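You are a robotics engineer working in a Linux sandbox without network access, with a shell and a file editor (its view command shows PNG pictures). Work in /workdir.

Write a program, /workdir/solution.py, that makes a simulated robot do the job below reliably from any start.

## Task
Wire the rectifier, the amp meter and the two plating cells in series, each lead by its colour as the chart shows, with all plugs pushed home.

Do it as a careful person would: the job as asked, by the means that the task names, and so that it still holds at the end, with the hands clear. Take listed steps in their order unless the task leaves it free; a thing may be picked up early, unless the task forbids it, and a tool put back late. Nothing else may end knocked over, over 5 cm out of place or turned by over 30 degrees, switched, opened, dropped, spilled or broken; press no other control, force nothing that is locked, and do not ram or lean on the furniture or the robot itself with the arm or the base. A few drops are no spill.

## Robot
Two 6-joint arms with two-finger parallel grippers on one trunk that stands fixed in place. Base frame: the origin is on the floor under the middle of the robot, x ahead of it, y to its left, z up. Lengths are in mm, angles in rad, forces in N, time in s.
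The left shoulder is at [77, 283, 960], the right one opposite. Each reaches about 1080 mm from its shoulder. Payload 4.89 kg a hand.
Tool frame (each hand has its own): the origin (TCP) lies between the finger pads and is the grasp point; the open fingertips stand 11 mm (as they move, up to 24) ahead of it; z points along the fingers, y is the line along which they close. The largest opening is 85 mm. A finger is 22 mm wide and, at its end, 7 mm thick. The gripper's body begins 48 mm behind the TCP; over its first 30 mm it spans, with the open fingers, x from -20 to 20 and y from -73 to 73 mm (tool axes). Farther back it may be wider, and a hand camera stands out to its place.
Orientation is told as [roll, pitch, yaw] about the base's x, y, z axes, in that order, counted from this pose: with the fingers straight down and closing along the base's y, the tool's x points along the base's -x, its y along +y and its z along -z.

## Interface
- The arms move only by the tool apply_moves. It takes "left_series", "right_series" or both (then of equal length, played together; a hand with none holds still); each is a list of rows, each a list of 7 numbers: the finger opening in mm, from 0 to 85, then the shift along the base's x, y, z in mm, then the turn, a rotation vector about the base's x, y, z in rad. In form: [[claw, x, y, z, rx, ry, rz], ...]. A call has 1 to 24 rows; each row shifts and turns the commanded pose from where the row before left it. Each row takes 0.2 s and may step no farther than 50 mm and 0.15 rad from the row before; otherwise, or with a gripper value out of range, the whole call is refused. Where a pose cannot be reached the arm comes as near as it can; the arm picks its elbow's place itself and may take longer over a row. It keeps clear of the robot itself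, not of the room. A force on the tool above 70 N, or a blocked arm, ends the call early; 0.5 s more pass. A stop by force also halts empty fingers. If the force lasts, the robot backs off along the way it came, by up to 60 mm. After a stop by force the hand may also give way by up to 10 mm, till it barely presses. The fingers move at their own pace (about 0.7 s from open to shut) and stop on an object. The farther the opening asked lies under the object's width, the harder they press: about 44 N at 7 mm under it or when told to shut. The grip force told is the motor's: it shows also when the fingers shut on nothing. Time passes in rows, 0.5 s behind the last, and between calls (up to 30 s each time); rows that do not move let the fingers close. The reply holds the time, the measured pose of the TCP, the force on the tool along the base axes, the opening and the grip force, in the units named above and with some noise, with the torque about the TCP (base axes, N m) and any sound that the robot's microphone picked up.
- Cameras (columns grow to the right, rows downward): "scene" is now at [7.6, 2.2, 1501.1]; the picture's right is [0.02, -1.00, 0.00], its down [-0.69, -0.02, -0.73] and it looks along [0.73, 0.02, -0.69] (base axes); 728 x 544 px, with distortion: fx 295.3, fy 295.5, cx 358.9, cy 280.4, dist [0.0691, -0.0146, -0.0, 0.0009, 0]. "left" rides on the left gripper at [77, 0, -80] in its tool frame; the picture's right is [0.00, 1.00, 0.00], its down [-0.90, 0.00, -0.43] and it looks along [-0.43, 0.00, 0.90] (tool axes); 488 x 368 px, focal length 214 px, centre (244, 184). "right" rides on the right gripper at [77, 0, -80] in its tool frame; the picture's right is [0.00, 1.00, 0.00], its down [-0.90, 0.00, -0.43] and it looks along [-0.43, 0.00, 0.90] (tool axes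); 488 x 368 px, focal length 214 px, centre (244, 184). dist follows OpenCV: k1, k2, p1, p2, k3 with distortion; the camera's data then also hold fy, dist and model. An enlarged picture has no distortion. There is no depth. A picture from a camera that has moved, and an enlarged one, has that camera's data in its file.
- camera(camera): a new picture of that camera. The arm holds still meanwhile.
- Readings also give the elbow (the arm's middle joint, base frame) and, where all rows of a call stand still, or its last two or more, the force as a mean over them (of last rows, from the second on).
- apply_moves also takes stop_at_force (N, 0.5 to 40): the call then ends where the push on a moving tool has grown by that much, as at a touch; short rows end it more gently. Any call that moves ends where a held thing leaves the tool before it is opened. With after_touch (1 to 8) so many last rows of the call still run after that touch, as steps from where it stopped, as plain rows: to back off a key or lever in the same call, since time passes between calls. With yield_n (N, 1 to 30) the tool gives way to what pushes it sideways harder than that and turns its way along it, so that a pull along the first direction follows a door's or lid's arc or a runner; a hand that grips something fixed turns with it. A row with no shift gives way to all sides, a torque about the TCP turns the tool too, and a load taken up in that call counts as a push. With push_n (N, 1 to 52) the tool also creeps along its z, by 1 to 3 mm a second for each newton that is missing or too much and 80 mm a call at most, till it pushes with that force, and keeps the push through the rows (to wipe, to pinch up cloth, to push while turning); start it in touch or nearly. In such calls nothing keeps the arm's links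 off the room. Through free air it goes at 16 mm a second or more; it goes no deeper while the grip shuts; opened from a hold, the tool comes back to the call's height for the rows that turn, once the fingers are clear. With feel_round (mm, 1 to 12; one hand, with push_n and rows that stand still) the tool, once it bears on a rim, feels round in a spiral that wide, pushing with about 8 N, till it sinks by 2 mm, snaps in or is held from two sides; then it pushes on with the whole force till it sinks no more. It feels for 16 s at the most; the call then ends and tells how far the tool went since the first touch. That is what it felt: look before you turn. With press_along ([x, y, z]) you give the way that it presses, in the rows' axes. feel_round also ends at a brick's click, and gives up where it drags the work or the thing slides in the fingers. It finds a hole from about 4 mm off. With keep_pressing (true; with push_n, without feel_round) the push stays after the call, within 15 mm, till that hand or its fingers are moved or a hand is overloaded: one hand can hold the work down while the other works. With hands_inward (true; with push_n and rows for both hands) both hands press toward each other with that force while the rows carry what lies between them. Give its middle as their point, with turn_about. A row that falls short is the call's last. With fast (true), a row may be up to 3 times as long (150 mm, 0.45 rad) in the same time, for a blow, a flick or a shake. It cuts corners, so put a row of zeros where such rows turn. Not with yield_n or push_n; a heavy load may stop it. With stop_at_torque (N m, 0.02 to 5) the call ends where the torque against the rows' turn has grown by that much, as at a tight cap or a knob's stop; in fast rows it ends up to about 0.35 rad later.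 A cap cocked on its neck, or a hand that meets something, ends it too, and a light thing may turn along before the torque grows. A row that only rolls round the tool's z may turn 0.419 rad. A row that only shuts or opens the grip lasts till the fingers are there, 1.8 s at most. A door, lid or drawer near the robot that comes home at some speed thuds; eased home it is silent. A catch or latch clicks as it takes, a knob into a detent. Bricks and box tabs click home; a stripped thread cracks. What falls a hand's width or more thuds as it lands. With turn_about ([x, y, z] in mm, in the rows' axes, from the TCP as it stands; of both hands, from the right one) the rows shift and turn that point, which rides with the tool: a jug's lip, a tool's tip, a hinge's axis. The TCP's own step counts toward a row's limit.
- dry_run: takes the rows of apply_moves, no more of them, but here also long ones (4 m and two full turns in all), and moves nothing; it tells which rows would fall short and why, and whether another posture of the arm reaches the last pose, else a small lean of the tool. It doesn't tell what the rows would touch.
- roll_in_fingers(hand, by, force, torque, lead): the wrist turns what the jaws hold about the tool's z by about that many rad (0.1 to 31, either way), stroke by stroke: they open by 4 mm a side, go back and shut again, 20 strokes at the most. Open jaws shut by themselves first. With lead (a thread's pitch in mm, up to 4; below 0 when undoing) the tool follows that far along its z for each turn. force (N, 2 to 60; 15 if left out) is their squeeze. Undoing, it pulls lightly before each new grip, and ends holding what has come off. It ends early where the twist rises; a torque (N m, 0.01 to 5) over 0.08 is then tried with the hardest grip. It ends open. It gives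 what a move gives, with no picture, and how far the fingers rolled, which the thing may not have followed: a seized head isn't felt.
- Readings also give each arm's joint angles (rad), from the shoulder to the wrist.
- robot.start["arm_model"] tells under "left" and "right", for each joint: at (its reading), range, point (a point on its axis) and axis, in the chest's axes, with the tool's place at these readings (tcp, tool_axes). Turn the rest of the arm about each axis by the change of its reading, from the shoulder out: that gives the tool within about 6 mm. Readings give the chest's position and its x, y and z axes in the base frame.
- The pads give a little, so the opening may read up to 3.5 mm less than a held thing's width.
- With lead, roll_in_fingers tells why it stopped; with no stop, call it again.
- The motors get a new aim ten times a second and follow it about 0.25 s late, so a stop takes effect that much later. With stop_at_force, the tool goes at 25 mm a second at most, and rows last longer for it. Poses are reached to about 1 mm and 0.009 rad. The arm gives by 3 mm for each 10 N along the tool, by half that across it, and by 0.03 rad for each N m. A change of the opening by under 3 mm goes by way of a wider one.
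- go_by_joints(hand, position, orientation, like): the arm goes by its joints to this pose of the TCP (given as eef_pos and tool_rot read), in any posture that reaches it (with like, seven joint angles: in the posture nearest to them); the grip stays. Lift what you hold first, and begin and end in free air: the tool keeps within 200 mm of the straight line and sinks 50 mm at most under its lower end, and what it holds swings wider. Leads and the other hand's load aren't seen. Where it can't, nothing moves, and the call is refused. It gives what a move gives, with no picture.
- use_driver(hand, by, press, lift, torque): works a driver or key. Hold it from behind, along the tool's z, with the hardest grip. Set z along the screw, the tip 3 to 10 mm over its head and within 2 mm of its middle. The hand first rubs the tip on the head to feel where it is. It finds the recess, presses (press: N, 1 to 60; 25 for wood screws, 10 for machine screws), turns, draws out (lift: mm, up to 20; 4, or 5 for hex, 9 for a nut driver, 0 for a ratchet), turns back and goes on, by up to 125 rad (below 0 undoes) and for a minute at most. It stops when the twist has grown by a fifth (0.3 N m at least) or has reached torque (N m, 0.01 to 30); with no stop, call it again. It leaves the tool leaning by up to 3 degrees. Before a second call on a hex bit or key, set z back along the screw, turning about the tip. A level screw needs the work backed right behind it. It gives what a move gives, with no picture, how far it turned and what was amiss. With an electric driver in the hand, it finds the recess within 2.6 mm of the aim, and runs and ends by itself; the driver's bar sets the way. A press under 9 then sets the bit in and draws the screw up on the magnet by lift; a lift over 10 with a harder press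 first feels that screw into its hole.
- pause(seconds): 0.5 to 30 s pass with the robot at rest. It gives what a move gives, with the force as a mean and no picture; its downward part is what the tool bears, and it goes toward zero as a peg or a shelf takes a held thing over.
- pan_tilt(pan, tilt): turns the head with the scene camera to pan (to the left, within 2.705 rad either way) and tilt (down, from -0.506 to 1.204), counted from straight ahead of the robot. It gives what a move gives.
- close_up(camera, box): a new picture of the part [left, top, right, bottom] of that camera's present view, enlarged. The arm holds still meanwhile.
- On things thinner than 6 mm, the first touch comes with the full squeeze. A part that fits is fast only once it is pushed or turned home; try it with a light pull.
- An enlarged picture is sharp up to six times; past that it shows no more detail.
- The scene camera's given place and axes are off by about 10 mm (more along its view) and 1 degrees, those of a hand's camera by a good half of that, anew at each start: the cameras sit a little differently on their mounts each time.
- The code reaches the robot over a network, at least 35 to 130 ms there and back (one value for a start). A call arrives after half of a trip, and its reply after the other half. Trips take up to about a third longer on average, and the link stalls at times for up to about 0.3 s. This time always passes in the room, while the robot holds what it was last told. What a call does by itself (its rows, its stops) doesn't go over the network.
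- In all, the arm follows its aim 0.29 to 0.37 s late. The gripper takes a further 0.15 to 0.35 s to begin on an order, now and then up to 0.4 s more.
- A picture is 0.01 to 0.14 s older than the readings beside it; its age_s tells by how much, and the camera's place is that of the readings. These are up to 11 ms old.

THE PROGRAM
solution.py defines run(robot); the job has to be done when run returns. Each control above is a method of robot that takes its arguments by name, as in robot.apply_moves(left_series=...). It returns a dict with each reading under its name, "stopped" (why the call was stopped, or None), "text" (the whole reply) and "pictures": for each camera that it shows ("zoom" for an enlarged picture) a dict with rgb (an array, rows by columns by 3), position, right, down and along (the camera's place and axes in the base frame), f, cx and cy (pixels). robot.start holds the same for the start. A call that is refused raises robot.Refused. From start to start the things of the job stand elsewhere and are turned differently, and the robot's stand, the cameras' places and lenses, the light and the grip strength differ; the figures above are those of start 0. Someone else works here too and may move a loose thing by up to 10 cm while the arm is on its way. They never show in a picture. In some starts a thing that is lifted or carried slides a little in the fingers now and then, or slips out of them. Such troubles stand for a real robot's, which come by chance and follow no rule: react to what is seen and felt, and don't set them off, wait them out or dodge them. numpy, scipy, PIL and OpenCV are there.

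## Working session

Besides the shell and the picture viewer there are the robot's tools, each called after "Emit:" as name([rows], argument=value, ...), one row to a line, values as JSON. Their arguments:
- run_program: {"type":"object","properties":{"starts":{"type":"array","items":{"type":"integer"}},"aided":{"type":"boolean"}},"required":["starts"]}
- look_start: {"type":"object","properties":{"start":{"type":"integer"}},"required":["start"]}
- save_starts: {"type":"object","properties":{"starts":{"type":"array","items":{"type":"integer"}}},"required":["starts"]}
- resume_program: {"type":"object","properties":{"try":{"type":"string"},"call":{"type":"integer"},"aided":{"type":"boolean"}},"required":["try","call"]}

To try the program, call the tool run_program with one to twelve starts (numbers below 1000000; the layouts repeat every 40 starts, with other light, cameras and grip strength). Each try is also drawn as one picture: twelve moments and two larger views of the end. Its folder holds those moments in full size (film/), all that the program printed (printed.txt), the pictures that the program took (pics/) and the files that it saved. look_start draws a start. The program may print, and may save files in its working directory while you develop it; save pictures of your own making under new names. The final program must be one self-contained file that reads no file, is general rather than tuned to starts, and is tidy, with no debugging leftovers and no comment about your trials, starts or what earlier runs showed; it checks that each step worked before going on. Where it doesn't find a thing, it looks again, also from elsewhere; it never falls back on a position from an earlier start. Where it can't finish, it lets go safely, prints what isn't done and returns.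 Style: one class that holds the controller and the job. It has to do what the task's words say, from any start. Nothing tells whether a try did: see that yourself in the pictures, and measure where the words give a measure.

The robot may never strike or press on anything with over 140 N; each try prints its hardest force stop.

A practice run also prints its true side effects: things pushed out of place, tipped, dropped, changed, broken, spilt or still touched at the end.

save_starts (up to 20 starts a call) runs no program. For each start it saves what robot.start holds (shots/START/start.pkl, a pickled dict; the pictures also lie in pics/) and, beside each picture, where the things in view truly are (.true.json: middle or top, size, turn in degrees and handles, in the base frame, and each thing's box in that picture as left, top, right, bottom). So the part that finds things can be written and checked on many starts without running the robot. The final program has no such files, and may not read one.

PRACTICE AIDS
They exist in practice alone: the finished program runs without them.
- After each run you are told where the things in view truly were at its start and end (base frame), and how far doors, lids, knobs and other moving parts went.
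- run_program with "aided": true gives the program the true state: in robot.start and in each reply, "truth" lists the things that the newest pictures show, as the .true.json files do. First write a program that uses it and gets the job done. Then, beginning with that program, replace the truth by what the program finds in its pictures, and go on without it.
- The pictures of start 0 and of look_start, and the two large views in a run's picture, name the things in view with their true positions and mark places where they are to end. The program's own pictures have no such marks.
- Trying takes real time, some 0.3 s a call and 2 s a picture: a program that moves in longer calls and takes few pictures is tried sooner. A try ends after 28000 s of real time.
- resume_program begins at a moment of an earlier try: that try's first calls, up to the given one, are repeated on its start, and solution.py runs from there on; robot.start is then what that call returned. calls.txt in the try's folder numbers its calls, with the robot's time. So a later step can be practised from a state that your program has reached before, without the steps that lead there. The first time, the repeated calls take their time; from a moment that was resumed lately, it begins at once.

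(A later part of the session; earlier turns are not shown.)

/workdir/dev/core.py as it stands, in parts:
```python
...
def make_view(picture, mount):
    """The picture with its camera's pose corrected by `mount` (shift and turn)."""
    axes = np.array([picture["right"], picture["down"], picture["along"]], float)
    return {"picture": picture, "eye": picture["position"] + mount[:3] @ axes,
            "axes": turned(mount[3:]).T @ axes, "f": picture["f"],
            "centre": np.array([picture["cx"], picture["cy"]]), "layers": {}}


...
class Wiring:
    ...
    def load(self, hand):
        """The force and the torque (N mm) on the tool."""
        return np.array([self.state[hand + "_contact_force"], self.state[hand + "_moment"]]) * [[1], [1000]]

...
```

Emit:
run_program(starts=[20,21,22,23,24,25,26,27,28,29], aided=false)

```text
start 20: the program ran to its end; ended at 795 s after 459 calls; force stops 0; side effects: none; picture: runs/028_start20/film.png
truly, at the start (base frame, mm): red lead middle [608.0, 234.0, 743.0]; red plug middle [680.0, 306.0, 746.0], turned -73.0 degrees; red plug middle [707.0, 215.0, 746.0], turned -73.0 degrees; yellow lead middle [512.0, 138.0, 743.0]; yellow plug middle [606.0, 177.0, 746.0], turned -96.0 degrees; yellow plug middle [596.0, 82.0, 746.0], turned -96.0 degrees; blue lead middle [589.0, -74.0, 743.0]; blue plug middle [676.0, -23.0, 746.0], turned -87.0 degrees; blue plug middle [681.0, -118.0, 746.0], turned -87.0 degrees; black lead middle [479.0, 94.0, 666.0]; black plug middle [620.0, 361.0, 748.0], turned -75.0 degrees; black plug middle [577.0, -204.0, 748.0], turned -118.0 degrees; rectifier middle [835.0, 315.0, 799.0], turned -90.0 degrees; nickel cell middle [825.0, -166.0, 801.0], turned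 -88.0 degrees; copper cell middle [829.0, -9.0, 801.0], turned -85.0 degrees; amp meter middle [826.0, 143.0, 794.0], turned -93.0 degrees
truly, at the end (base frame, mm): red lead middle [684.0, 232.0, 774.0]; red plug middle [773.0, 283.0, 785.0], turned -90.0 degrees; red plug middle [771.0, 178.0, 785.0], turned -93.0 degrees; yellow lead middle [680.0, 67.0, 773.0]; yellow plug middle [768.0, 114.0, 785.0], turned -94.0 degrees; yellow plug middle [767.0, 19.0, 785.0], turned -86.0 degrees; blue lead middle [681.0, -91.0, 773.0]; blue plug middle [771.0, -44.0, 785.0], turned -86.0 degrees; blue plug middle [767.0, -136.0, 785.0], turned -88.0 degrees; black lead middle [599.0, 91.0, 755.0]; black plug middle [773.0, 347.0, 785.0], turned -96.0 degrees; black plug middle [769.0, -199.0, 785.0], turned -89.0 degrees; rectifier middle [835.0, 315.0, 799.0], turned -90.0 degrees
All plugs are home.

start 21: the program ran to its end; ended at 756 s after 450 calls; force stops 0; side effects: none; picture: runs/028_start21/film.png
truly, at the start (base frame, mm): red lead middle [589.0, 253.0, 743.0]; red plug middle [690.0, 267.0, 746.0], turned -110.0 degrees; red plug middle [657.0, 178.0, 746.0], turned -110.0 degrees; yellow lead middle [592.0, 19.0, 743.0]; yellow plug middle [670.0, 85.0, 746.0], turned -78.0 degrees; yellow plug middle [689.0, -10.0, 746.0], turned -78.0 degrees; blue lead middle [620.0, -169.0, 743.0]; blue plug middle [708.0, -120.0, 746.0], turned -89.0 degrees; blue plug middle [710.0, -215.0, 746.0], turned -89.0 degrees; black lead middle [481.0, 4.0, 673.0]; black plug middle [568.0, 309.0, 748.0], turned -66.0 degrees; black plug middle [639.0, -262.0, 748.0], turned -100.0 degrees; rectifier middle [826.0, 268.0, 799.0],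 turned -95.0 degrees; nickel cell middle [827.0, -231.0, 801.0], turned -93.0 degrees; copper cell middle [831.0, -71.0, 801.0], turned -93.0 degrees
truly, at the end (base frame, mm): red lead middle [681.0, 185.0, 774.0]; red plug middle [762.0, 242.0, 785.0], turned -95.0 degrees; red plug middle [773.0, 127.0, 785.0], turned -90.0 degrees; yellow lead middle [685.0, 13.0, 773.0]; yellow plug middle [773.0, 63.0, 785.0], turned -90.0 degrees; yellow plug middle [773.0, -39.0, 785.0], turned -91.0 degrees; blue lead middle [683.0, -150.0, 773.0]; blue plug middle [771.0, -102.0, 785.0], turned -92.0 degrees; blue plug middle [772.0, -200.0, 785.0], turned -90.0 degrees; black lead middle [606.0, 14.0, 754.0]; black plug middle [767.0, 306.0, 785.0], turned -95.0 degrees; black plug middle [771.0, -264.0, 785.0], turned -91.0 degrees; rectifier middle [827.0, 268.0, 799.0], turned -95.0 degrees; nickel cell middle [834.0, -232.0, 801.0], turned -90.0 degrees
All plugs are home.

start 22: the program ran to its end; ended at 855 s after 483 calls; force stops 0; side effects: none; picture: runs/028_start22/film.png
truly, at the start (base frame, mm): red lead middle [641.0, 197.0, 743.0]; red plug middle [726.0, 251.0, 746.0], turned -86.0 degrees; red plug middle [733.0, 157.0, 746.0], turned -86.0 degrees; yellow lead middle [618.0, 41.0, 743.0]; yellow plug middle [688.0, 115.0, 746.0], turned -72.0 degrees; yellow plug middle [718.0, 24.0, 746.0], turned -72.0 degrees; blue lead middle [652.0, -116.0, 743.0]; blue plug middle [752.0, -128.0, 746.0], turned -124.0 degrees; blue plug middle [699.0, -206.0, 746.0], turned -124.0 degrees; black lead middle [576.0, 20.0, 742.0]; black plug middle [755.0, 302.0, 746.0], turned -96.0 degrees; black plug middle [688.0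, -294.0, 746.0], turned -96.0 degrees; rectifier middle [862.0, 255.0, 799.0], turned -85.0 degrees; copper cell middle [866.0, -76.0, 801.0], turned -93.0 degrees; nickel cell middle [884.0, -237.0, 801.0], turned -91.0 degrees; amp meter middle [858.0, 87.0, 794.0], turned -93.0 degrees
truly, at the end (base frame, mm): red lead middle [725.0, 162.0, 774.0]; red plug middle [803.0, 218.0, 785.0], turned -85.0 degrees; red plug middle [823.0, 121.0, 785.0], turned -91.0 degrees; yellow lead middle [731.0, 12.0, 773.0]; yellow plug middle [820.0, 57.0, 785.0], turned -92.0 degrees; yellow plug middle [818.0, -40.0, 785.0], turned -94.0 degrees; blue lead middle [731.0, -153.0, 773.0]; blue plug middle [814.0, -103.0, 785.0], turned -94.0 degrees; blue plug middle [823.0, -205.0, 785.0], turned -90.0 degrees; black lead middle [637.0, 9.0, 753.0]; black plug middle [797.0, 282.0, 785.0], turned -85.0 degrees; black plug middle [823.0, -269.0, 785.0], turned -90.0 degrees; rectifier middle [862.0, 255.0, 799.0], turned -85.0 degrees
All plugs are home.

start 23: the program ran to its end; ended at 791 s after 452 calls; force stops 0; side effects: none; picture: runs/028_start23/film.png
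truly, at the start (base frame, mm): red lead middle [666.0, 244.0, 744.0]; red plug middle [730.0, 318.0, 746.0], turned -72.0 degrees; red plug middle [771.0, 231.0, 746.0], turned -72.0 degrees; yellow lead middle [617.0, 83.0, 744.0]; yellow plug middle [712.0, 119.0, 746.0], turned -96.0 degrees; yellow plug middle [701.0, 32.0, 746.0], turned -93.0 degrees; blue lead middle [563.0, -86.0, 744.0]; blue plug middle [621.0, -3.0, 746.0], turned -62.0 degrees; blue plug middle [664.0, -88.0, 746.0], turned -63.0 degrees; black lead middle [638.0, 126.0, 743.0]; black plug middle [798.0, 421.0, 746.0], turned -82.0 degrees; black plug middle [756.0, -177.0, 746.0], turned -94.0 degrees
truly, at the end (base frame, mm): red lead middle [726.0, 219.0, 767.0]; red plug middle [806.0, 276.0, 785.0], turned -89.0 degrees; red plug middle [818.0, 177.0, 785.0], turned -90.0 degrees; yellow lead middle [729.0, 77.0, 766.0]; yellow plug middle [817.0, 113.0, 785.0], turned -91.0 degrees; yellow plug middle [815.0, 32.0, 785.0], turned -97.0 degrees; blue lead middle [729.0, -89.0, 775.0]; blue plug middle [807.0, -32.0, 785.0], turned -97.0 degrees; blue plug middle [823.0, -148.0, 785.0], turned -90.0 degrees; black lead middle [689.0, 85.0, 755.0]; black plug middle [805.0, 341.0, 785.0], turned -89.0 degrees; black plug middle [823.0, -212.0, 785.0], turned -90.0 degrees; rectifier middle [868.0, 310.0, 799.0], turned -89.0 degrees
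All plugs are home.

start 24: the program ran to its end; ended at 789 s after 485 calls; force stops 0; side effects: none; picture: runs/028_start24/film.png
truly, at the start (base frame, mm): red lead middle [628.0, 109.0, 743.0]; red plug middle [717.0, 157.0, 746.0], turned -90.0 degrees; red plug middle [717.0, 62.0, 746.0], turned -90.0 degrees; yellow lead middle [579.0, -56.0, 743.0]; yellow plug middle [642.0, 24.0, 746.0], turned -67.0 degrees; yellow plug middle [680.0, -64.0, 746.0], turned -67.0 degrees; blue lead middle [568.0, -238.0, 743.0]; blue plug middle [646.0, -175.0, 746.0], turned -79.0 degrees; blue plug middle [664.0, -268.0, 746.0], turned -79.0 degrees; black lead middle [497.0, -59.0, 707.0]; black plug middle [585.0, 250.0, 748.0], turned -79.0 degrees; black plug middle [694.0, -335.0, 746.0], turned -94.0 degrees; nickel cell middle [828.0, -282.0, 801.0], turned -94.0 degrees; rectifier middle [821.0, 204.0, 799.0], turned -88.0 degrees; copper cell middle [828.0, -107.0, 801.0], turned -93.0 degrees
truly, at the end (base frame, mm): red lead middle [679.0, 119.0, 774.0]; red plug middle [760.0, 171.0, 785.0], turned -88.0 degrees; red plug middle [773.0, 77.0, 785.0], turned -90.0 degrees; yellow lead middle [683.0, -26.0, 773.0]; yellow plug middle [773.0, 13.0, 785.0], turned -90.0 degrees; yellow plug middle [770.0, -70.0, 785.0], turned -94.0 degrees; blue lead middle [681.0, -187.0, 773.0]; blue plug middle [766.0, -134.0, 785.0], turned -94.0 degrees; blue plug middle [771.0, -246.0, 785.0], turned -94.0 degrees; black lead middle [588.0, -45.0, 753.0]; black plug middle [759.0, 235.0, 785.0], turned -89.0 degrees; black plug middle [767.0, -310.0, 785.0], turned -94.0 degrees; nickel cell middle [831.0, -282.0, 801.0], turned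 -94.0 degrees; rectifier middle [822.0, 204.0, 799.0], turned -88.0 degrees; carbon pad middle [790.0, 645.0, 744.0], turned -90.0 degrees
All plugs are home.

start 25: the program ran to its end; ended at 785 s after 461 calls; force stops 0; side effects: none; picture: runs/028_start25/film.png
truly, at the start (base frame, mm): red lead middle [716.0, 127.0, 743.0]; red plug middle [798.0, 187.0, 746.0], turned -82.0 degrees; red plug middle [811.0, 93.0, 746.0], turned -82.0 degrees; yellow lead middle [658.0, -39.0, 743.0]; yellow plug middle [731.0, 32.0, 746.0], turned -74.0 degrees; yellow plug middle [757.0, -61.0, 746.0], turned -74.0 degrees; blue lead middle [656.0, -196.0, 744.0]; blue plug middle [723.0, -128.0, 746.0], turned -75.0 degrees; blue plug middle [761.0, -213.0, 746.0], turned -74.0 degrees; black lead middle [613.0, 21.0, 735.0]; black plug middle [698.0, 340.0, 746.0], turned -79.0 degrees; black plug middle [816.0, -247.0, 746.0], turned -79.0 degrees; rectifier middle [924.0, 212.0, 799.0], turned -87.0 degrees
truly, at the end (base frame, mm): red lead middle [780.0, 120.0, 774.0]; red plug middle [863.0, 177.0, 785.0], turned -87.0 degrees; red plug middle [873.0, 72.0, 785.0], turned -90.0 degrees; yellow lead middle [783.0, -33.0, 773.0]; yellow plug middle [873.0, 9.0, 785.0], turned -90.0 degrees; yellow plug middle [870.0, -82.0, 785.0], turned -96.0 degrees; blue lead middle [778.0, -192.0, 765.0]; blue plug middle [864.0, -145.0, 785.0], turned -97.0 degrees; blue plug middle [864.0, -247.0, 785.0], turned -96.0 degrees; black lead middle [700.0, 13.0, 753.0]; black plug middle [861.0, 241.0, 785.0], turned -87.0 degrees; black plug middle [857.0, -310.0, 785.0], turned -97.0 degrees
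All plugs are home.

start 26: the program ran to its end; ended at 811 s after 490 calls; force stops 0; side effects: none; picture: runs/028_start26/film.png
truly, at the start (base frame, mm): red lead middle [707.0, 25.0, 743.0]; red plug middle [798.0, 63.0, 746.0], turned -92.0 degrees; red plug middle [795.0, -32.0, 746.0], turned -92.0 degrees; yellow lead middle [629.0, -87.0, 743.0]; yellow plug middle [714.0, -31.0, 746.0], turned -85.0 degrees; yellow plug middle [723.0, -126.0, 746.0], turned -85.0 degrees; blue lead middle [646.0, -361.0, 743.0]; blue plug middle [699.0, -281.0, 746.0], turned -56.0 degrees; blue plug middle [751.0, -360.0, 746.0], turned -56.0 degrees; black lead middle [596.0, -100.0, 703.0]; black plug middle [790.0, 177.0, 746.0], turned -81.0 degrees; black plug middle [684.0, -411.0, 748.0], turned -101.0 degrees
truly, at the end (base frame, mm): red lead middle [785.0, 37.0, 773.0]; red plug middle [873.0, 83.0, 785.0], turned -90.0 degrees; red plug middle [873.0, -22.0, 785.0], turned -90.0 degrees; yellow lead middle [781.0, -133.0, 773.0]; yellow plug middle [873.0, -86.0, 785.0], turned -90.0 degrees; yellow plug middle [865.0, -179.0, 785.0], turned -85.0 degrees; blue lead middle [778.0, -275.0, 773.0]; blue plug middle [870.0, -242.0, 785.0], turned -86.0 degrees; blue plug middle [860.0, -328.0, 785.0], turned -91.0 degrees; black lead middle [692.0, -108.0, 753.0]; black plug middle [873.0, 147.0, 785.0], turned -90.0 degrees; black plug middle [859.0, -391.0, 785.0], turned -91.0 degrees
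All plugs are home.

start 27: the program ran to its end; ended at 782 s after 459 calls; force stops 0; side effects: none; picture: runs/028_start27/film.png
truly, at the start (base frame, mm): red lead middle [700.0, 238.0, 743.0]; red plug middle [801.0, 246.0, 746.0], turned -114.0 degrees; red plug middle [763.0, 159.0, 746.0], turned -114.0 degrees; yellow lead middle [666.0, 76.0, 743.0]; yellow plug middle [765.0, 98.0, 746.0], turned -105.0 degrees; yellow plug middle [740.0, 6.0, 746.0], turned -105.0 degrees; blue lead middle [672.0, -86.0, 743.0]; blue plug middle [761.0, -38.0, 746.0], turned -89.0 degrees; blue plug middle [762.0, -133.0, 746.0], turned -89.0 degrees; black lead middle [619.0, 89.0, 742.0]; black plug middle [739.0, 401.0, 746.0], turned -85.0 degrees; black plug middle [790.0, -197.0, 746.0], turned -85.0 degrees; rectifier middle [927.0, 307.0, 799.0], turned -95.0 degrees
truly, at the end (base frame, mm): red lead middle [776.0, 224.0, 773.0]; red plug middle [863.0, 280.0, 785.0], turned -94.0 degrees; red plug middle [863.0, 164.0, 785.0], turned -89.0 degrees; yellow lead middle [772.0, 51.0, 772.0]; yellow plug middle [863.0, 101.0, 785.0], turned -90.0 degrees; yellow plug middle [856.0, 2.0, 785.0], turned -85.0 degrees; blue lead middle [779.0, -109.0, 773.0]; blue plug middle [862.0, -61.0, 785.0], turned -86.0 degrees; blue plug middle [873.0, -148.0, 785.0], turned -90.0 degrees; black lead middle [704.0, 76.0, 752.0]; black plug middle [868.0, 344.0, 785.0], turned -95.0 degrees; black plug middle [873.0, -212.0, 785.0], turned -90.0 degrees
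All plugs are home.

start 28: the program ran to its end; ended at 823 s after 491 calls; force stops 0; side effects: none; picture: runs/028_start28/film.png
truly, at the start (base frame, mm): red lead middle [556.0, 44.0, 743.0]; red plug middle [653.0, 72.0, 746.0], turned -102.0 degrees; red plug middle [634.0, -21.0, 746.0], turned -102.0 degrees; yellow lead middle [538.0, -161.0, 743.0]; yellow plug middle [631.0, -121.0, 746.0], turned -95.0 degrees; yellow plug middle [623.0, -216.0, 746.0], turned -95.0 degrees; blue lead middle [564.0, -361.0, 743.0]; blue plug middle [620.0, -277.0, 746.0], turned -61.0 degrees; blue plug middle [666.0, -360.0, 746.0], turned -61.0 degrees; black lead middle [495.0, -147.0, 742.0]; black plug middle [612.0, 165.0, 746.0], turned -85.0 degrees; black plug middle [669.0, -432.0, 746.0], turned -85.0 degrees; nickel cell middle [782.0, -371.0, 801.0], turned -93.0 degrees; copper cell middle [785.0, -213.0, 801.0], turned -90.0 degrees; rectifier middle [767.0, 126.0, 799.0], turned -84.0 degrees; amp meter middle [767.0, -61.0, 794.0], turned -99.0 degrees
truly, at the end (base frame, mm): red lead middle [624.0, 31.0, 774.0]; red plug middle [711.0, 86.0, 785.0], turned -83.0 degrees; red plug middle [714.0, -22.0, 785.0], turned -97.0 degrees; yellow lead middle [626.0, -133.0, 773.0]; yellow plug middle [705.0, -85.0, 785.0], turned -98.0 degrees; yellow plug middle [723.0, -181.0, 785.0], turned -90.0 degrees; blue lead middle [635.0, -291.0, 774.0]; blue plug middle [723.0, -245.0, 785.0], turned -90.0 degrees; blue plug middle [723.0, -339.0, 785.0], turned -91.0 degrees; black lead middle [541.0, -138.0, 752.0]; black plug middle [702.0, 150.0, 785.0], turned -83.0 degrees; black plug middle [722.0, -403.0, 785.0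], turned -91.0 degrees; nickel cell middle [785.0, -372.0, 801.0], turned -91.0 degrees; carbon pad middle [740.0, 545.0, 744.0], turned -90.0 degrees; felt pad middle [740.0, 620.0, 744.0], turned -90.0 degrees; copper cell middle [785.0, -213.0, 801.0], turned -90.0 degrees
black lead at the nickel cell: the plug sits askew in the fingers
All plugs are home.

start 29: the program ran to its end; ended at 750 s after 441 calls; force stops 0; side effects: none; picture: runs/028_start29/film.png
truly, at the start (base frame, mm): red lead middle [512.0, 379.0, 743.0]; red plug middle [609.0, 405.0, 746.0], turned -103.0 degrees; red plug middle [590.0, 312.0, 746.0], turned -105.0 degrees; yellow lead middle [520.0, 66.0, 743.0]; yellow plug middle [594.0, 136.0, 746.0], turned -75.0 degrees; yellow plug middle [619.0, 43.0, 746.0], turned -75.0 degrees; blue lead middle [571.0, -37.0, 743.0]; blue plug middle [665.0, 1.0, 746.0], turned -95.0 degrees; blue plug middle [656.0, -93.0, 746.0], turned -95.0 degrees; black lead middle [463.0, 53.0, 743.0]; black plug middle [606.0, 354.0, 746.0], turned -94.0 degrees; black plug middle [606.0, -251.0, 746.0], turned -91.0 degrees; nickel cell middle [759.0, -167.0, 801.0], turned -86.0 degrees; rectifier middle [765.0, 312.0, 799.0], turned -83.0 degrees; copper cell middle [785.0, -13.0, 801.0], turned -90.0 degrees
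truly, at the end (base frame, mm): red lead middle [627.0, 219.0, 770.0]; red plug middle [707.0, 273.0, 785.0], turned -84.0 degrees; red plug middle [723.0, 182.0, 785.0], turned -89.0 degrees; yellow lead middle [635.0, 68.0, 774.0]; yellow plug middle [723.0, 118.0, 785.0], turned -90.0 degrees; yellow plug middle [723.0, 19.0, 785.0], turned -90.0 degrees; blue lead middle [623.0, -85.0, 772.0]; blue plug middle [723.0, -45.0, 785.0], turned -90.0 degrees; blue plug middle [698.0, -137.0, 785.0], turned -88.0 degrees; black lead middle [525.0, 55.0, 752.0]; black plug middle [699.0, 337.0, 785.0], turned -84.0 degrees; black plug middle [700.0, -201.0, 785.0], turned -88.0 degrees; rectifier middle [765.0, 312.0, 799.0], turned -83.0 degrees; nickel cell middle [761.0, -166.0, 801.0], turned -88.0 degrees; amp meter middle [785.0, 150.0, 794.0], turned -90.0 degrees
All plugs are home.
```

Emit:
run_program(starts=[30,31,32,33,34,35,36,37,38,39], aided=false)

```text
start 30: the program ran to its end; ended at 785 s after 467 calls; force stops 0; side effects: none; picture: runs/029_start30/film.png
truly, at the start (base frame, mm): red lead middle [576.0, 135.0, 743.0]; red plug middle [664.0, 187.0, 746.0], turned -88.0 degrees; red plug middle [668.0, 92.0, 746.0], turned -88.0 degrees; yellow lead middle [531.0, -105.0, 743.0]; yellow plug middle [581.0, -17.0, 746.0], turned -58.0 degrees; yellow plug middle [632.0, -98.0, 746.0], turned -58.0 degrees; blue lead middle [580.0, -290.0, 743.0]; blue plug middle [663.0, -242.0, 746.0], turned -83.0 degrees; blue plug middle [675.0, -336.0, 746.0], turned -83.0 degrees; black lead middle [486.0, -17.0, 684.0]; black plug middle [657.0, 251.0, 746.0], turned -86.0 degrees; black plug middle [564.0, -332.0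, 748.0], turned -116.0 degrees; nickel cell middle [835.0, -330.0, 801.0], turned -90.0 degrees; copper cell middle [822.0, -179.0, 801.0], turned -90.0 degrees; rectifier middle [811.0, 157.0, 799.0], turned -93.0 degrees
truly, at the end (base frame, mm): red lead middle [674.0, 68.0, 774.0]; red plug middle [748.0, 128.0, 785.0], turned -93.0 degrees; red plug middle [773.0, 15.0, 785.0], turned -89.0 degrees; yellow lead middle [681.0, -94.0, 773.0]; yellow plug middle [773.0, -49.0, 785.0], turned -90.0 degrees; yellow plug middle [765.0, -144.0, 785.0], turned -91.0 degrees; blue lead middle [680.0, -245.0, 774.0]; blue plug middle [763.0, -208.0, 785.0], turned -92.0 degrees; blue plug middle [773.0, -298.0, 785.0], turned -90.0 degrees; black lead middle [595.0, -76.0, 753.0]; black plug middle [751.0, 192.0, 785.0], turned -93.0 degrees; black plug middle [773.0, -362.0, 785.0], turned -89.0 degrees; nickel cell middle [835.0, -330.0, 801.0], turned -90.0 degrees; carbon pad middle [790.0, 595.0, 744.0], turned -90.0 degrees
All plugs are home.

start 31: the program ran to its end; ended at 768 s after 443 calls; force stops 0; side effects: none; picture: runs/029_start31/film.png
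truly, at the start (base frame, mm): red lead middle [682.0, 209.0, 743.0]; red plug middle [779.0, 239.0, 746.0], turned -101.0 degrees; red plug middle [761.0, 146.0, 746.0], turned -101.0 degrees; yellow lead middle [709.0, 29.0, 743.0]; yellow plug middle [811.0, 25.0, 746.0], turned -121.0 degrees; yellow plug middle [762.0, -58.0, 746.0], turned -121.0 degrees; blue lead middle [684.0, -226.0, 743.0]; blue plug middle [724.0, -134.0, 746.0], turned -51.0 degrees; blue plug middle [784.0, -207.0, 746.0], turned -51.0 degrees; black lead middle [628.0, 21.0, 741.0]; black plug middle [829.0, 288.0, 746.0], turned -101.0 degrees; black plug middle [713.0, -301.0, 746.0], turned -101.0 degrees
truly, at the end (base frame, mm): red lead middle [785.0, 179.0, 774.0]; red plug middle [873.0, 233.0, 785.0], turned -90.0 degrees; red plug middle [873.0, 127.0, 785.0], turned -90.0 degrees; yellow lead middle [782.0, 29.0, 773.0]; yellow plug middle [873.0, 63.0, 785.0], turned -90.0 degrees; yellow plug middle [868.0, -22.0, 785.0], turned -103.0 degrees; blue lead middle [778.0, -141.0, 771.0]; blue plug middle [853.0, -84.0, 785.0], turned -104.0 degrees; blue plug middle [873.0, -198.0, 785.0], turned -90.0 degrees; black lead middle [703.0, 19.0, 753.0]; black plug middle [873.0, 296.0, 785.0], turned -90.0 degrees; black plug middle [873.0, -262.0, 785.0], turned -90.0 degrees
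All plugs are home.

start 32: the program ran to its end; ended at 808 s after 460 calls; force stops 0; side effects: none; picture: runs/029_start32/film.png
truly, at the start (base frame, mm): red lead middle [703.0, 43.0, 743.0]; red plug middle [748.0, 135.0, 746.0], turned -55.0 degrees; red plug middle [802.0, 57.0, 746.0], turned -53.0 degrees; yellow lead middle [695.0, -37.0, 744.0]; yellow plug middle [796.0, -26.0, 746.0], turned -111.0 degrees; yellow plug middle [760.0, -114.0, 746.0], turned -112.0 degrees; blue lead middle [662.0, -253.0, 744.0]; blue plug middle [762.0, -239.0, 746.0], turned -109.0 degrees; blue plug middle [729.0, -328.0, 746.0], turned -109.0 degrees; black lead middle [656.0, -47.0, 743.0]; black plug middle [799.0, 257.0, 746.0], turned -88.0 degrees; black plug middle [812.0, -343.0, 746.0], turned -89.0 degrees; nickel cell middle [935.0, -330.0, 801.0], turned -90.0 degrees; copper cell middle [930.0, -160.0, 801.0], turned -91.0 degrees; rectifier middle [913.0, 169.0, 799.0], turned -82.0 degrees
truly, at the end (base frame, mm): red lead middle [774.0, 64.0, 774.0]; red plug middle [856.0, 128.0, 785.0], turned -81.0 degrees; red plug middle [866.0, 20.0, 785.0], turned -87.0 degrees; yellow lead middle [782.0, -89.0, 773.0]; yellow plug middle [869.0, -44.0, 785.0], turned -87.0 degrees; yellow plug middle [873.0, -129.0, 785.0], turned -90.0 degrees; blue lead middle [787.0, -243.0, 766.0]; blue plug middle [873.0, -193.0, 785.0], turned -90.0 degrees; blue plug middle [873.0, -298.0, 785.0], turned -90.0 degrees; black lead middle [725.0, -64.0, 754.0]; black plug middle [847.0, 191.0, 785.0], turned -82.0 degrees; black plug middle [873.0, -362.0, 785.0], turned -90.0 degrees
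All plugs are home.

start 33: the program ran to its end; ended at 857 s after 483 calls; force stops 0; side effects: none; picture: runs/029_start33/film.png
truly, at the start (base frame, mm): red lead middle [608.0, 148.0, 743.0]; red plug middle [672.0, 226.0, 746.0], turned -68.0 degrees; red plug middle [708.0, 138.0, 746.0], turned -68.0 degrees; yellow lead middle [541.0, 27.0, 744.0]; yellow plug middle [644.0, 20.0, 746.0], turned -123.0 degrees; yellow plug middle [591.0, -60.0, 746.0], turned -123.0 degrees; blue lead middle [554.0, -247.0, 744.0]; blue plug middle [610.0, -163.0, 746.0], turned -60.0 degrees; blue plug middle [655.0, -246.0, 746.0], turned -61.0 degrees; black lead middle [529.0, -26.0, 743.0]; black plug middle [642.0, 289.0, 746.0], turned -83.0 degrees; black plug middle [711.0, -306.0, 746.0], turned -83.0 degrees; nickel cell middle [826.0, -278.0, 801.0], turned -90.0 degrees; copper cell middle [835.0, -113.0, 801.0], turned -90.0 degrees; rectifier middle [816.0, 218.0, 799.0], turned -94.0 degrees
truly, at the end (base frame, mm): red lead middle [676.0, 130.0, 772.0]; red plug middle [752.0, 191.0, 785.0], turned -94.0 degrees; red plug middle [773.0, 77.0, 785.0], turned -90.0 degrees; yellow lead middle [685.0, -34.0, 771.0]; yellow plug middle [773.0, 13.0, 785.0], turned -90.0 degrees; yellow plug middle [773.0, -81.0, 785.0], turned -90.0 degrees; blue lead middle [686.0, -194.0, 771.0]; blue plug middle [773.0, -145.0, 785.0], turned -90.0 degrees; blue plug middle [773.0, -245.0, 785.0], turned -90.0 degrees; black lead middle [674.0, -33.0, 761.0]; black plug middle [757.0, 255.0, 785.0], turned -95.0 degrees; black plug middle [773.0, -308.0, 785.0], turned -90.0 degrees; nickel cell middle [835.0, -277.0, 801.0], turned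 -90.0 degrees; rectifier middle [816.0, 218.0, 799.0], turned -94.0 degrees
the copper cell's sockets were not seen
All plugs are home.

start 34: the program ran to its end; ended at 709 s after 420 calls; force stops 0; side effects: none; picture: runs/029_start34/film.png
truly, at the start (base frame, mm): red lead middle [607.0, 70.0, 743.0]; red plug middle [694.0, 122.0, 746.0], turned -87.0 degrees; red plug middle [698.0, 27.0, 746.0], turned -87.0 degrees; yellow lead middle [616.0, -182.0, 743.0]; yellow plug middle [677.0, -100.0, 746.0], turned -65.0 degrees; yellow plug middle [717.0, -188.0, 746.0], turned -65.0 degrees; blue lead middle [564.0, -285.0, 743.0]; blue plug middle [661.0, -255.0, 746.0], turned -100.0 degrees; blue plug middle [644.0, -348.0, 746.0], turned -100.0 degrees; black lead middle [537.0, -110.0, 682.0]; black plug middle [676.0, 175.0, 748.0], turned -75.0 degrees; black plug middle [656.0, -404.0, 748.0], turned -108.0 degrees; nickel cell middle [854.0, -380.0, 801.0], turned -91.0 degrees; rectifier middle [873.0, 117.0, 799.0], turned -92.0 degrees; copper cell middle [856.0, -223.0, 801.0], turned -93.0 degrees; amp meter middle [863.0, -55.0, 794.0], turned -92.0 degrees
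truly, at the end (base frame, mm): red lead middle [720.0, 34.0, 773.0]; red plug middle [810.0, 87.0, 785.0], turned -92.0 degrees; red plug middle [805.0, -23.0, 785.0], turned -90.0 degrees; yellow lead middle [713.0, -132.0, 773.0]; yellow plug middle [804.0, -87.0, 785.0], turned -91.0 degrees; yellow plug middle [799.0, -185.0, 785.0], turned -95.0 degrees; blue lead middle [707.0, -297.0, 773.0]; blue plug middle [794.0, -249.0, 785.0], turned -95.0 degrees; blue plug middle [795.0, -350.0, 785.0], turned -89.0 degrees; black lead middle [638.0, -139.0, 754.0]; black plug middle [812.0, 151.0, 785.0], turned -92.0 degrees; black plug middle [796.0, -414.0, 785.0], turned -90.0 degrees; nickel cell middle [857.0, -381.0, 801.0], turned -89.0 degrees; carbon pad middle [840.0, 545.0, 744.0], turned -90.0 degrees
All plugs are home.

start 35: the program ran to its end; ended at 831 s after 469 calls; force stops 0; side effects: none; picture: runs/029_start35/film.png
truly, at the start (base frame, mm): red lead middle [683.0, 141.0, 743.0]; red plug middle [779.0, 174.0, 746.0], turned -99.0 degrees; red plug middle [764.0, 80.0, 746.0], turned -99.0 degrees; yellow lead middle [654.0, -97.0, 743.0]; yellow plug middle [722.0, -22.0, 746.0], turned -71.0 degrees; yellow plug middle [754.0, -112.0, 746.0], turned -71.0 degrees; blue lead middle [637.0, -224.0, 743.0]; blue plug middle [712.0, -156.0, 746.0], turned -76.0 degrees; blue plug middle [736.0, -248.0, 746.0], turned -76.0 degrees; black lead middle [600.0, -92.0, 703.0]; black plug middle [741.0, 208.0, 746.0], turned -75.0 degrees; black plug middle [741.0, -386.0, 747.0], turned -103.0 degrees
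truly, at the end (base frame, mm): red lead middle [771.0, 75.0, 772.0]; red plug middle [841.0, 137.0, 785.0], turned -93.0 degrees; red plug middle [873.0, 27.0, 785.0], turned -90.0 degrees; yellow lead middle [780.0, -81.0, 773.0]; yellow plug middle [873.0, -37.0, 785.0], turned -90.0 degrees; yellow plug middle [865.0, -133.0, 785.0], turned -93.0 degrees; blue lead middle [767.0, -242.0, 773.0]; blue plug middle [862.0, -196.0, 785.0], turned -93.0 degrees; blue plug middle [847.0, -300.0, 785.0], turned -91.0 degrees; black lead middle [677.0, -72.0, 752.0]; black plug middle [845.0, 201.0, 785.0], turned -93.0 degrees; black plug middle [846.0, -364.0, 785.0], turned -91.0 degrees
the copper cell's sockets were not seen
All plugs are home.

start 36: the program ran to its end; ended at 804 s after 478 calls; force stops 0; side effects: none; picture: runs/029_start36/film.png
truly, at the start (base frame, mm): red lead middle [705.0, 78.0, 743.0]; red plug middle [783.0, 143.0, 746.0], turned -78.0 degrees; red plug middle [802.0, 50.0, 746.0], turned -78.0 degrees; yellow lead middle [622.0, 46.0, 744.0]; yellow plug middle [720.0, 75.0, 746.0], turned -101.0 degrees; yellow plug middle [699.0, -19.0, 746.0], turned -102.0 degrees; blue lead middle [692.0, -114.0, 743.0]; blue plug middle [778.0, -56.0, 746.0], turned -81.0 degrees; blue plug middle [783.0, -150.0, 746.0], turned -83.0 degrees; black lead middle [674.0, -9.0, 742.0]; black plug middle [830.0, 287.0, 746.0], turned -92.0 degrees; black plug middle [813.0, -313.0, 746.0], turned -93.0 degrees; nickel cell middle [910.0, -284.0, 801.0], turned -92.0 degrees; copper cell middle [911.0, -122.0, 801.0], turned -86.0 degrees
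truly, at the end (base frame, mm): red lead middle [785.0, 127.0, 774.0]; red plug middle [873.0, 183.0, 785.0], turned -90.0 degrees; red plug middle [873.0, 72.0, 785.0], turned -90.0 degrees; yellow lead middle [783.0, -39.0, 773.0]; yellow plug middle [873.0, 8.0, 785.0], turned -90.0 degrees; yellow plug middle [869.0, -89.0, 785.0], turned -92.0 degrees; blue lead middle [772.0, -199.0, 773.0]; blue plug middle [868.0, -153.0, 785.0], turned -92.0 degrees; blue plug middle [852.0, -254.0, 785.0], turned -89.0 degrees; black lead middle [705.0, -24.0, 752.0]; black plug middle [873.0, 247.0, 785.0], turned -91.0 degrees; black plug middle [853.0, -318.0, 785.0], turned -90.0 degrees
All plugs are home.

start 37: the program ran to its end; ended at 804 s after 467 calls; force stops 0; side effects: none; picture: runs/029_start37/film.png
truly, at the start (base frame, mm): red lead middle [686.0, 174.0, 743.0]; red plug middle [780.0, 214.0, 746.0], turned -95.0 degrees; red plug middle [771.0, 119.0, 746.0], turned -95.0 degrees; yellow lead middle [708.0, -120.0, 743.0]; yellow plug middle [810.0, -117.0, 746.0], turned -117.0 degrees; yellow plug middle [767.0, -203.0, 746.0], turned -117.0 degrees; blue lead middle [663.0, -295.0, 744.0]; blue plug middle [756.0, -255.0, 746.0], turned -94.0 degrees; blue plug middle [748.0, -349.0, 746.0], turned -94.0 degrees; black lead middle [637.0, -18.0, 742.0]; black plug middle [769.0, 289.0, 746.0], turned -87.0 degrees; black plug middle [798.0, -310.0, 746.0], turned -87.0 degrees; copper cell middle [905.0, -224.0, 801.0], turned -90.0 degrees; nickel cell middle [932.0, -390.0, 801.0], turned -88.0 degrees
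truly, at the end (base frame, mm): red lead middle [774.0, 16.0, 772.0]; red plug middle [850.0, 76.0, 785.0], turned -92.0 degrees; red plug middle [873.0, -33.0, 785.0], turned -90.0 degrees; yellow lead middle [773.0, -137.0, 773.0]; yellow plug middle [873.0, -96.0, 785.0], turned -90.0 degrees; yellow plug middle [848.0, -191.0, 785.0], turned -91.0 degrees; blue lead middle [775.0, -314.0, 766.0]; blue plug middle [847.0, -255.0, 785.0], turned -91.0 degrees; blue plug middle [873.0, -358.0, 785.0], turned -90.0 degrees; black lead middle [726.0, -107.0, 753.0]; black plug middle [853.0, 140.0, 785.0], turned -93.0 degrees; black plug middle [873.0, -422.0, 785.0], turned -90.0 degrees
All plugs are home.

start 38: the program ran to its end; ended at 838 s after 499 calls; force stops 0; side effects: none; picture: runs/029_start38/film.png
truly, at the start (base frame, mm): red lead middle [643.0, 129.0, 743.0]; red plug middle [741.0, 156.0, 746.0], turned -103.0 degrees; red plug middle [720.0, 63.0, 746.0], turned -103.0 degrees; yellow lead middle [556.0, -35.0, 743.0]; yellow plug middle [652.0, 4.0, 746.0], turned -92.0 degrees; yellow plug middle [640.0, -90.0, 746.0], turned -97.0 degrees; blue lead middle [612.0, -138.0, 743.0]; blue plug middle [714.0, -104.0, 746.0], turned -105.0 degrees; blue plug middle [688.0, -196.0, 746.0], turned -105.0 degrees; black lead middle [562.0, -68.0, 736.0]; black plug middle [650.0, 252.0, 746.0], turned -78.0 degrees; black plug middle [762.0, -337.0, 746.0], turned -79.0 degrees; rectifier middle [875.0, 162.0, 799.0], turned -86.0 degrees
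truly, at the end (base frame, mm): red lead middle [721.0, 72.0, 772.0]; red plug middle [816.0, 125.0, 785.0], turned -86.0 degrees; red plug middle [801.0, 18.0, 785.0], turned -86.0 degrees; yellow lead middle [728.0, -93.0, 764.0]; yellow plug middle [804.0, -46.0, 785.0], turned -87.0 degrees; yellow plug middle [823.0, -131.0, 785.0], turned -90.0 degrees; blue lead middle [734.0, -250.0, 773.0]; blue plug middle [823.0, -195.0, 785.0], turned -90.0 degrees; blue plug middle [821.0, -288.0, 785.0], turned -95.0 degrees; black lead middle [678.0, -94.0, 753.0]; black plug middle [811.0, 189.0, 785.0], turned -86.0 degrees; black plug middle [814.0, -352.0, 785.0], turned -95.0 degrees; nickel cell middle [880.0, -326.0, 801.0], turned -95.0 degrees
All plugs are home.

start 39: the program ran to its end; ended at 747 s after 451 calls; force stops 0; side effects: none; picture: runs/029_start39/film.png
truly, at the start (base frame, mm): red lead middle [646.0, 88.0, 743.0]; red plug middle [734.0, 138.0, 746.0], turned -88.0 degrees; red plug middle [737.0, 43.0, 746.0], turned -88.0 degrees; yellow lead middle [576.0, -81.0, 743.0]; yellow plug middle [627.0, 7.0, 746.0], turned -59.0 degrees; yellow plug middle [677.0, -75.0, 746.0], turned -59.0 degrees; blue lead middle [591.0, -302.0, 743.0]; blue plug middle [654.0, -223.0, 746.0], turned -67.0 degrees; blue plug middle [692.0, -311.0, 746.0], turned -67.0 degrees; black lead middle [666.0, -3.0, 743.0]; black plug middle [689.0, 293.0, 746.0], turned -82.0 degrees; black plug middle [774.0, -301.0, 746.0], turned -82.0 degrees
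truly, at the end (base frame, mm): red lead middle [726.0, 67.0, 773.0]; red plug middle [804.0, 120.0, 785.0], turned -88.0 degrees; red plug middle [823.0, 27.0, 785.0], turned -90.0 degrees; yellow lead middle [727.0, -78.0, 773.0]; yellow plug middle [823.0, -37.0, 785.0], turned -90.0 degrees; yellow plug middle [808.0, -128.0, 785.0], turned -91.0 degrees; blue lead middle [724.0, -241.0, 772.0]; blue plug middle [808.0, -191.0, 785.0], turned -91.0 degrees; blue plug middle [815.0, -292.0, 785.0], turned -92.0 degrees; black lead middle [716.0, -62.0, 752.0]; black plug middle [802.0, 184.0, 785.0], turned -89.0 degrees; black plug middle [814.0, -356.0, 785.0], turned -92.0 degrees; nickel cell middle [877.0, -326.0, 801.0], turned -92.0 degrees
All plugs are home.
```

```bash
cd /workdir; ls runs/028_start20 runs/028_start20/film; ls runs/028_start20/pics | tail -30; ls runs/028_start20/pics | wc -l
```

```text
runs/028_start20:
calls.txt
film
film.png
pics
printed.txt
solution.py

runs/028_start20/film:
00_0s.png
01_32s.png
02_57s.png
03_92s.png
04_135s.png
05_189s.png
06_242s.png
07_336s.png
08_464s.png
09_609s.png
10_679s.png
11_795s.png
435_zoom.json
435_zoom.png
440_right.json
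440_right.png
442_right.json
442_right.png
450_right.json
450_right.png
452_zoom.json
452_zoom.png
483_right.json
483_right.png
485_zoom.json
485_zoom.png
490_left.json
490_left.png
492_zoom.json
492_zoom.png
496_left.json
496_left.png
498_zoom.json
498_zoom.png
503_right.json
503_right.png
505_zoom.json
505_zoom.png
508_right.json
508_right.png
510_zoom.json
510_zoom.png
160
```

```bash
cd /workdir; cat runs/028_start20/pics/510_zoom.json | head -c 700; echo; python - <<'E'
import glob,json,cv2,numpy as np
runs=sorted(glob.glob('runs/028_*'))+sorted(glob.glob('runs/029_*'))
def put(im,W,H,t):
    k=min(W/im.shape[1],H/im.shape[0]); im=cv2.resize(im,None,fx=k,fy=k,interpolation=cv2.INTER_AREA if k<1 else cv2.INTER_CUBIC)
    c=np.zeros((H,W,3),np.uint8); c[:im.shape[0],:im.shape[1]]=im[:H,:W]; cv2.putText(c,t,(3,14),0,.5,(255,0,255),1); return c
charts=[];ends=[]
for r in runs:
    zs=sorted(glob.glob(r+'/pics/*_zoom.png'),key=lambda f:int(f.split('/')[-1].split('_')[0]))
    head=[z for z in zs if json.load(open(z[:-3]+'json'))['position'][2]>1300]
    im=cv2.imread(head[-1]); h,w=im.shape[:2]
    charts.append(put(im[:int(h*.5),int(w*.2):int(w*.9)],380,210,r[-2:]))
    ends.append(np.hstack([put(cv2.imread(z),190,143,r[-2:]) for z in zs[-4:]]))
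cv2.imwrite('dev/m0.png',np.vstack([np.hstack(charts[k:k+4]) for k in range(0,20,4)]))
cv2.imwrite('dev/m1.png',np.vstack([np.hstack([ends[k],np.full((143,12,3),255,np.uint8),ends[k+10]]) for k in range(10)]))
E
```

```text
{"position": [674.3, -169.9, 985.5], "right": [-0.0268, 0.9996, 0.0014], "down": [0.8547, 0.0223, 0.5187], "along": [0.5185, 0.0151, -0.855], "f": 850.2, "cx": 246.0, "cy": 295.1, "age_s": 0.021}
```

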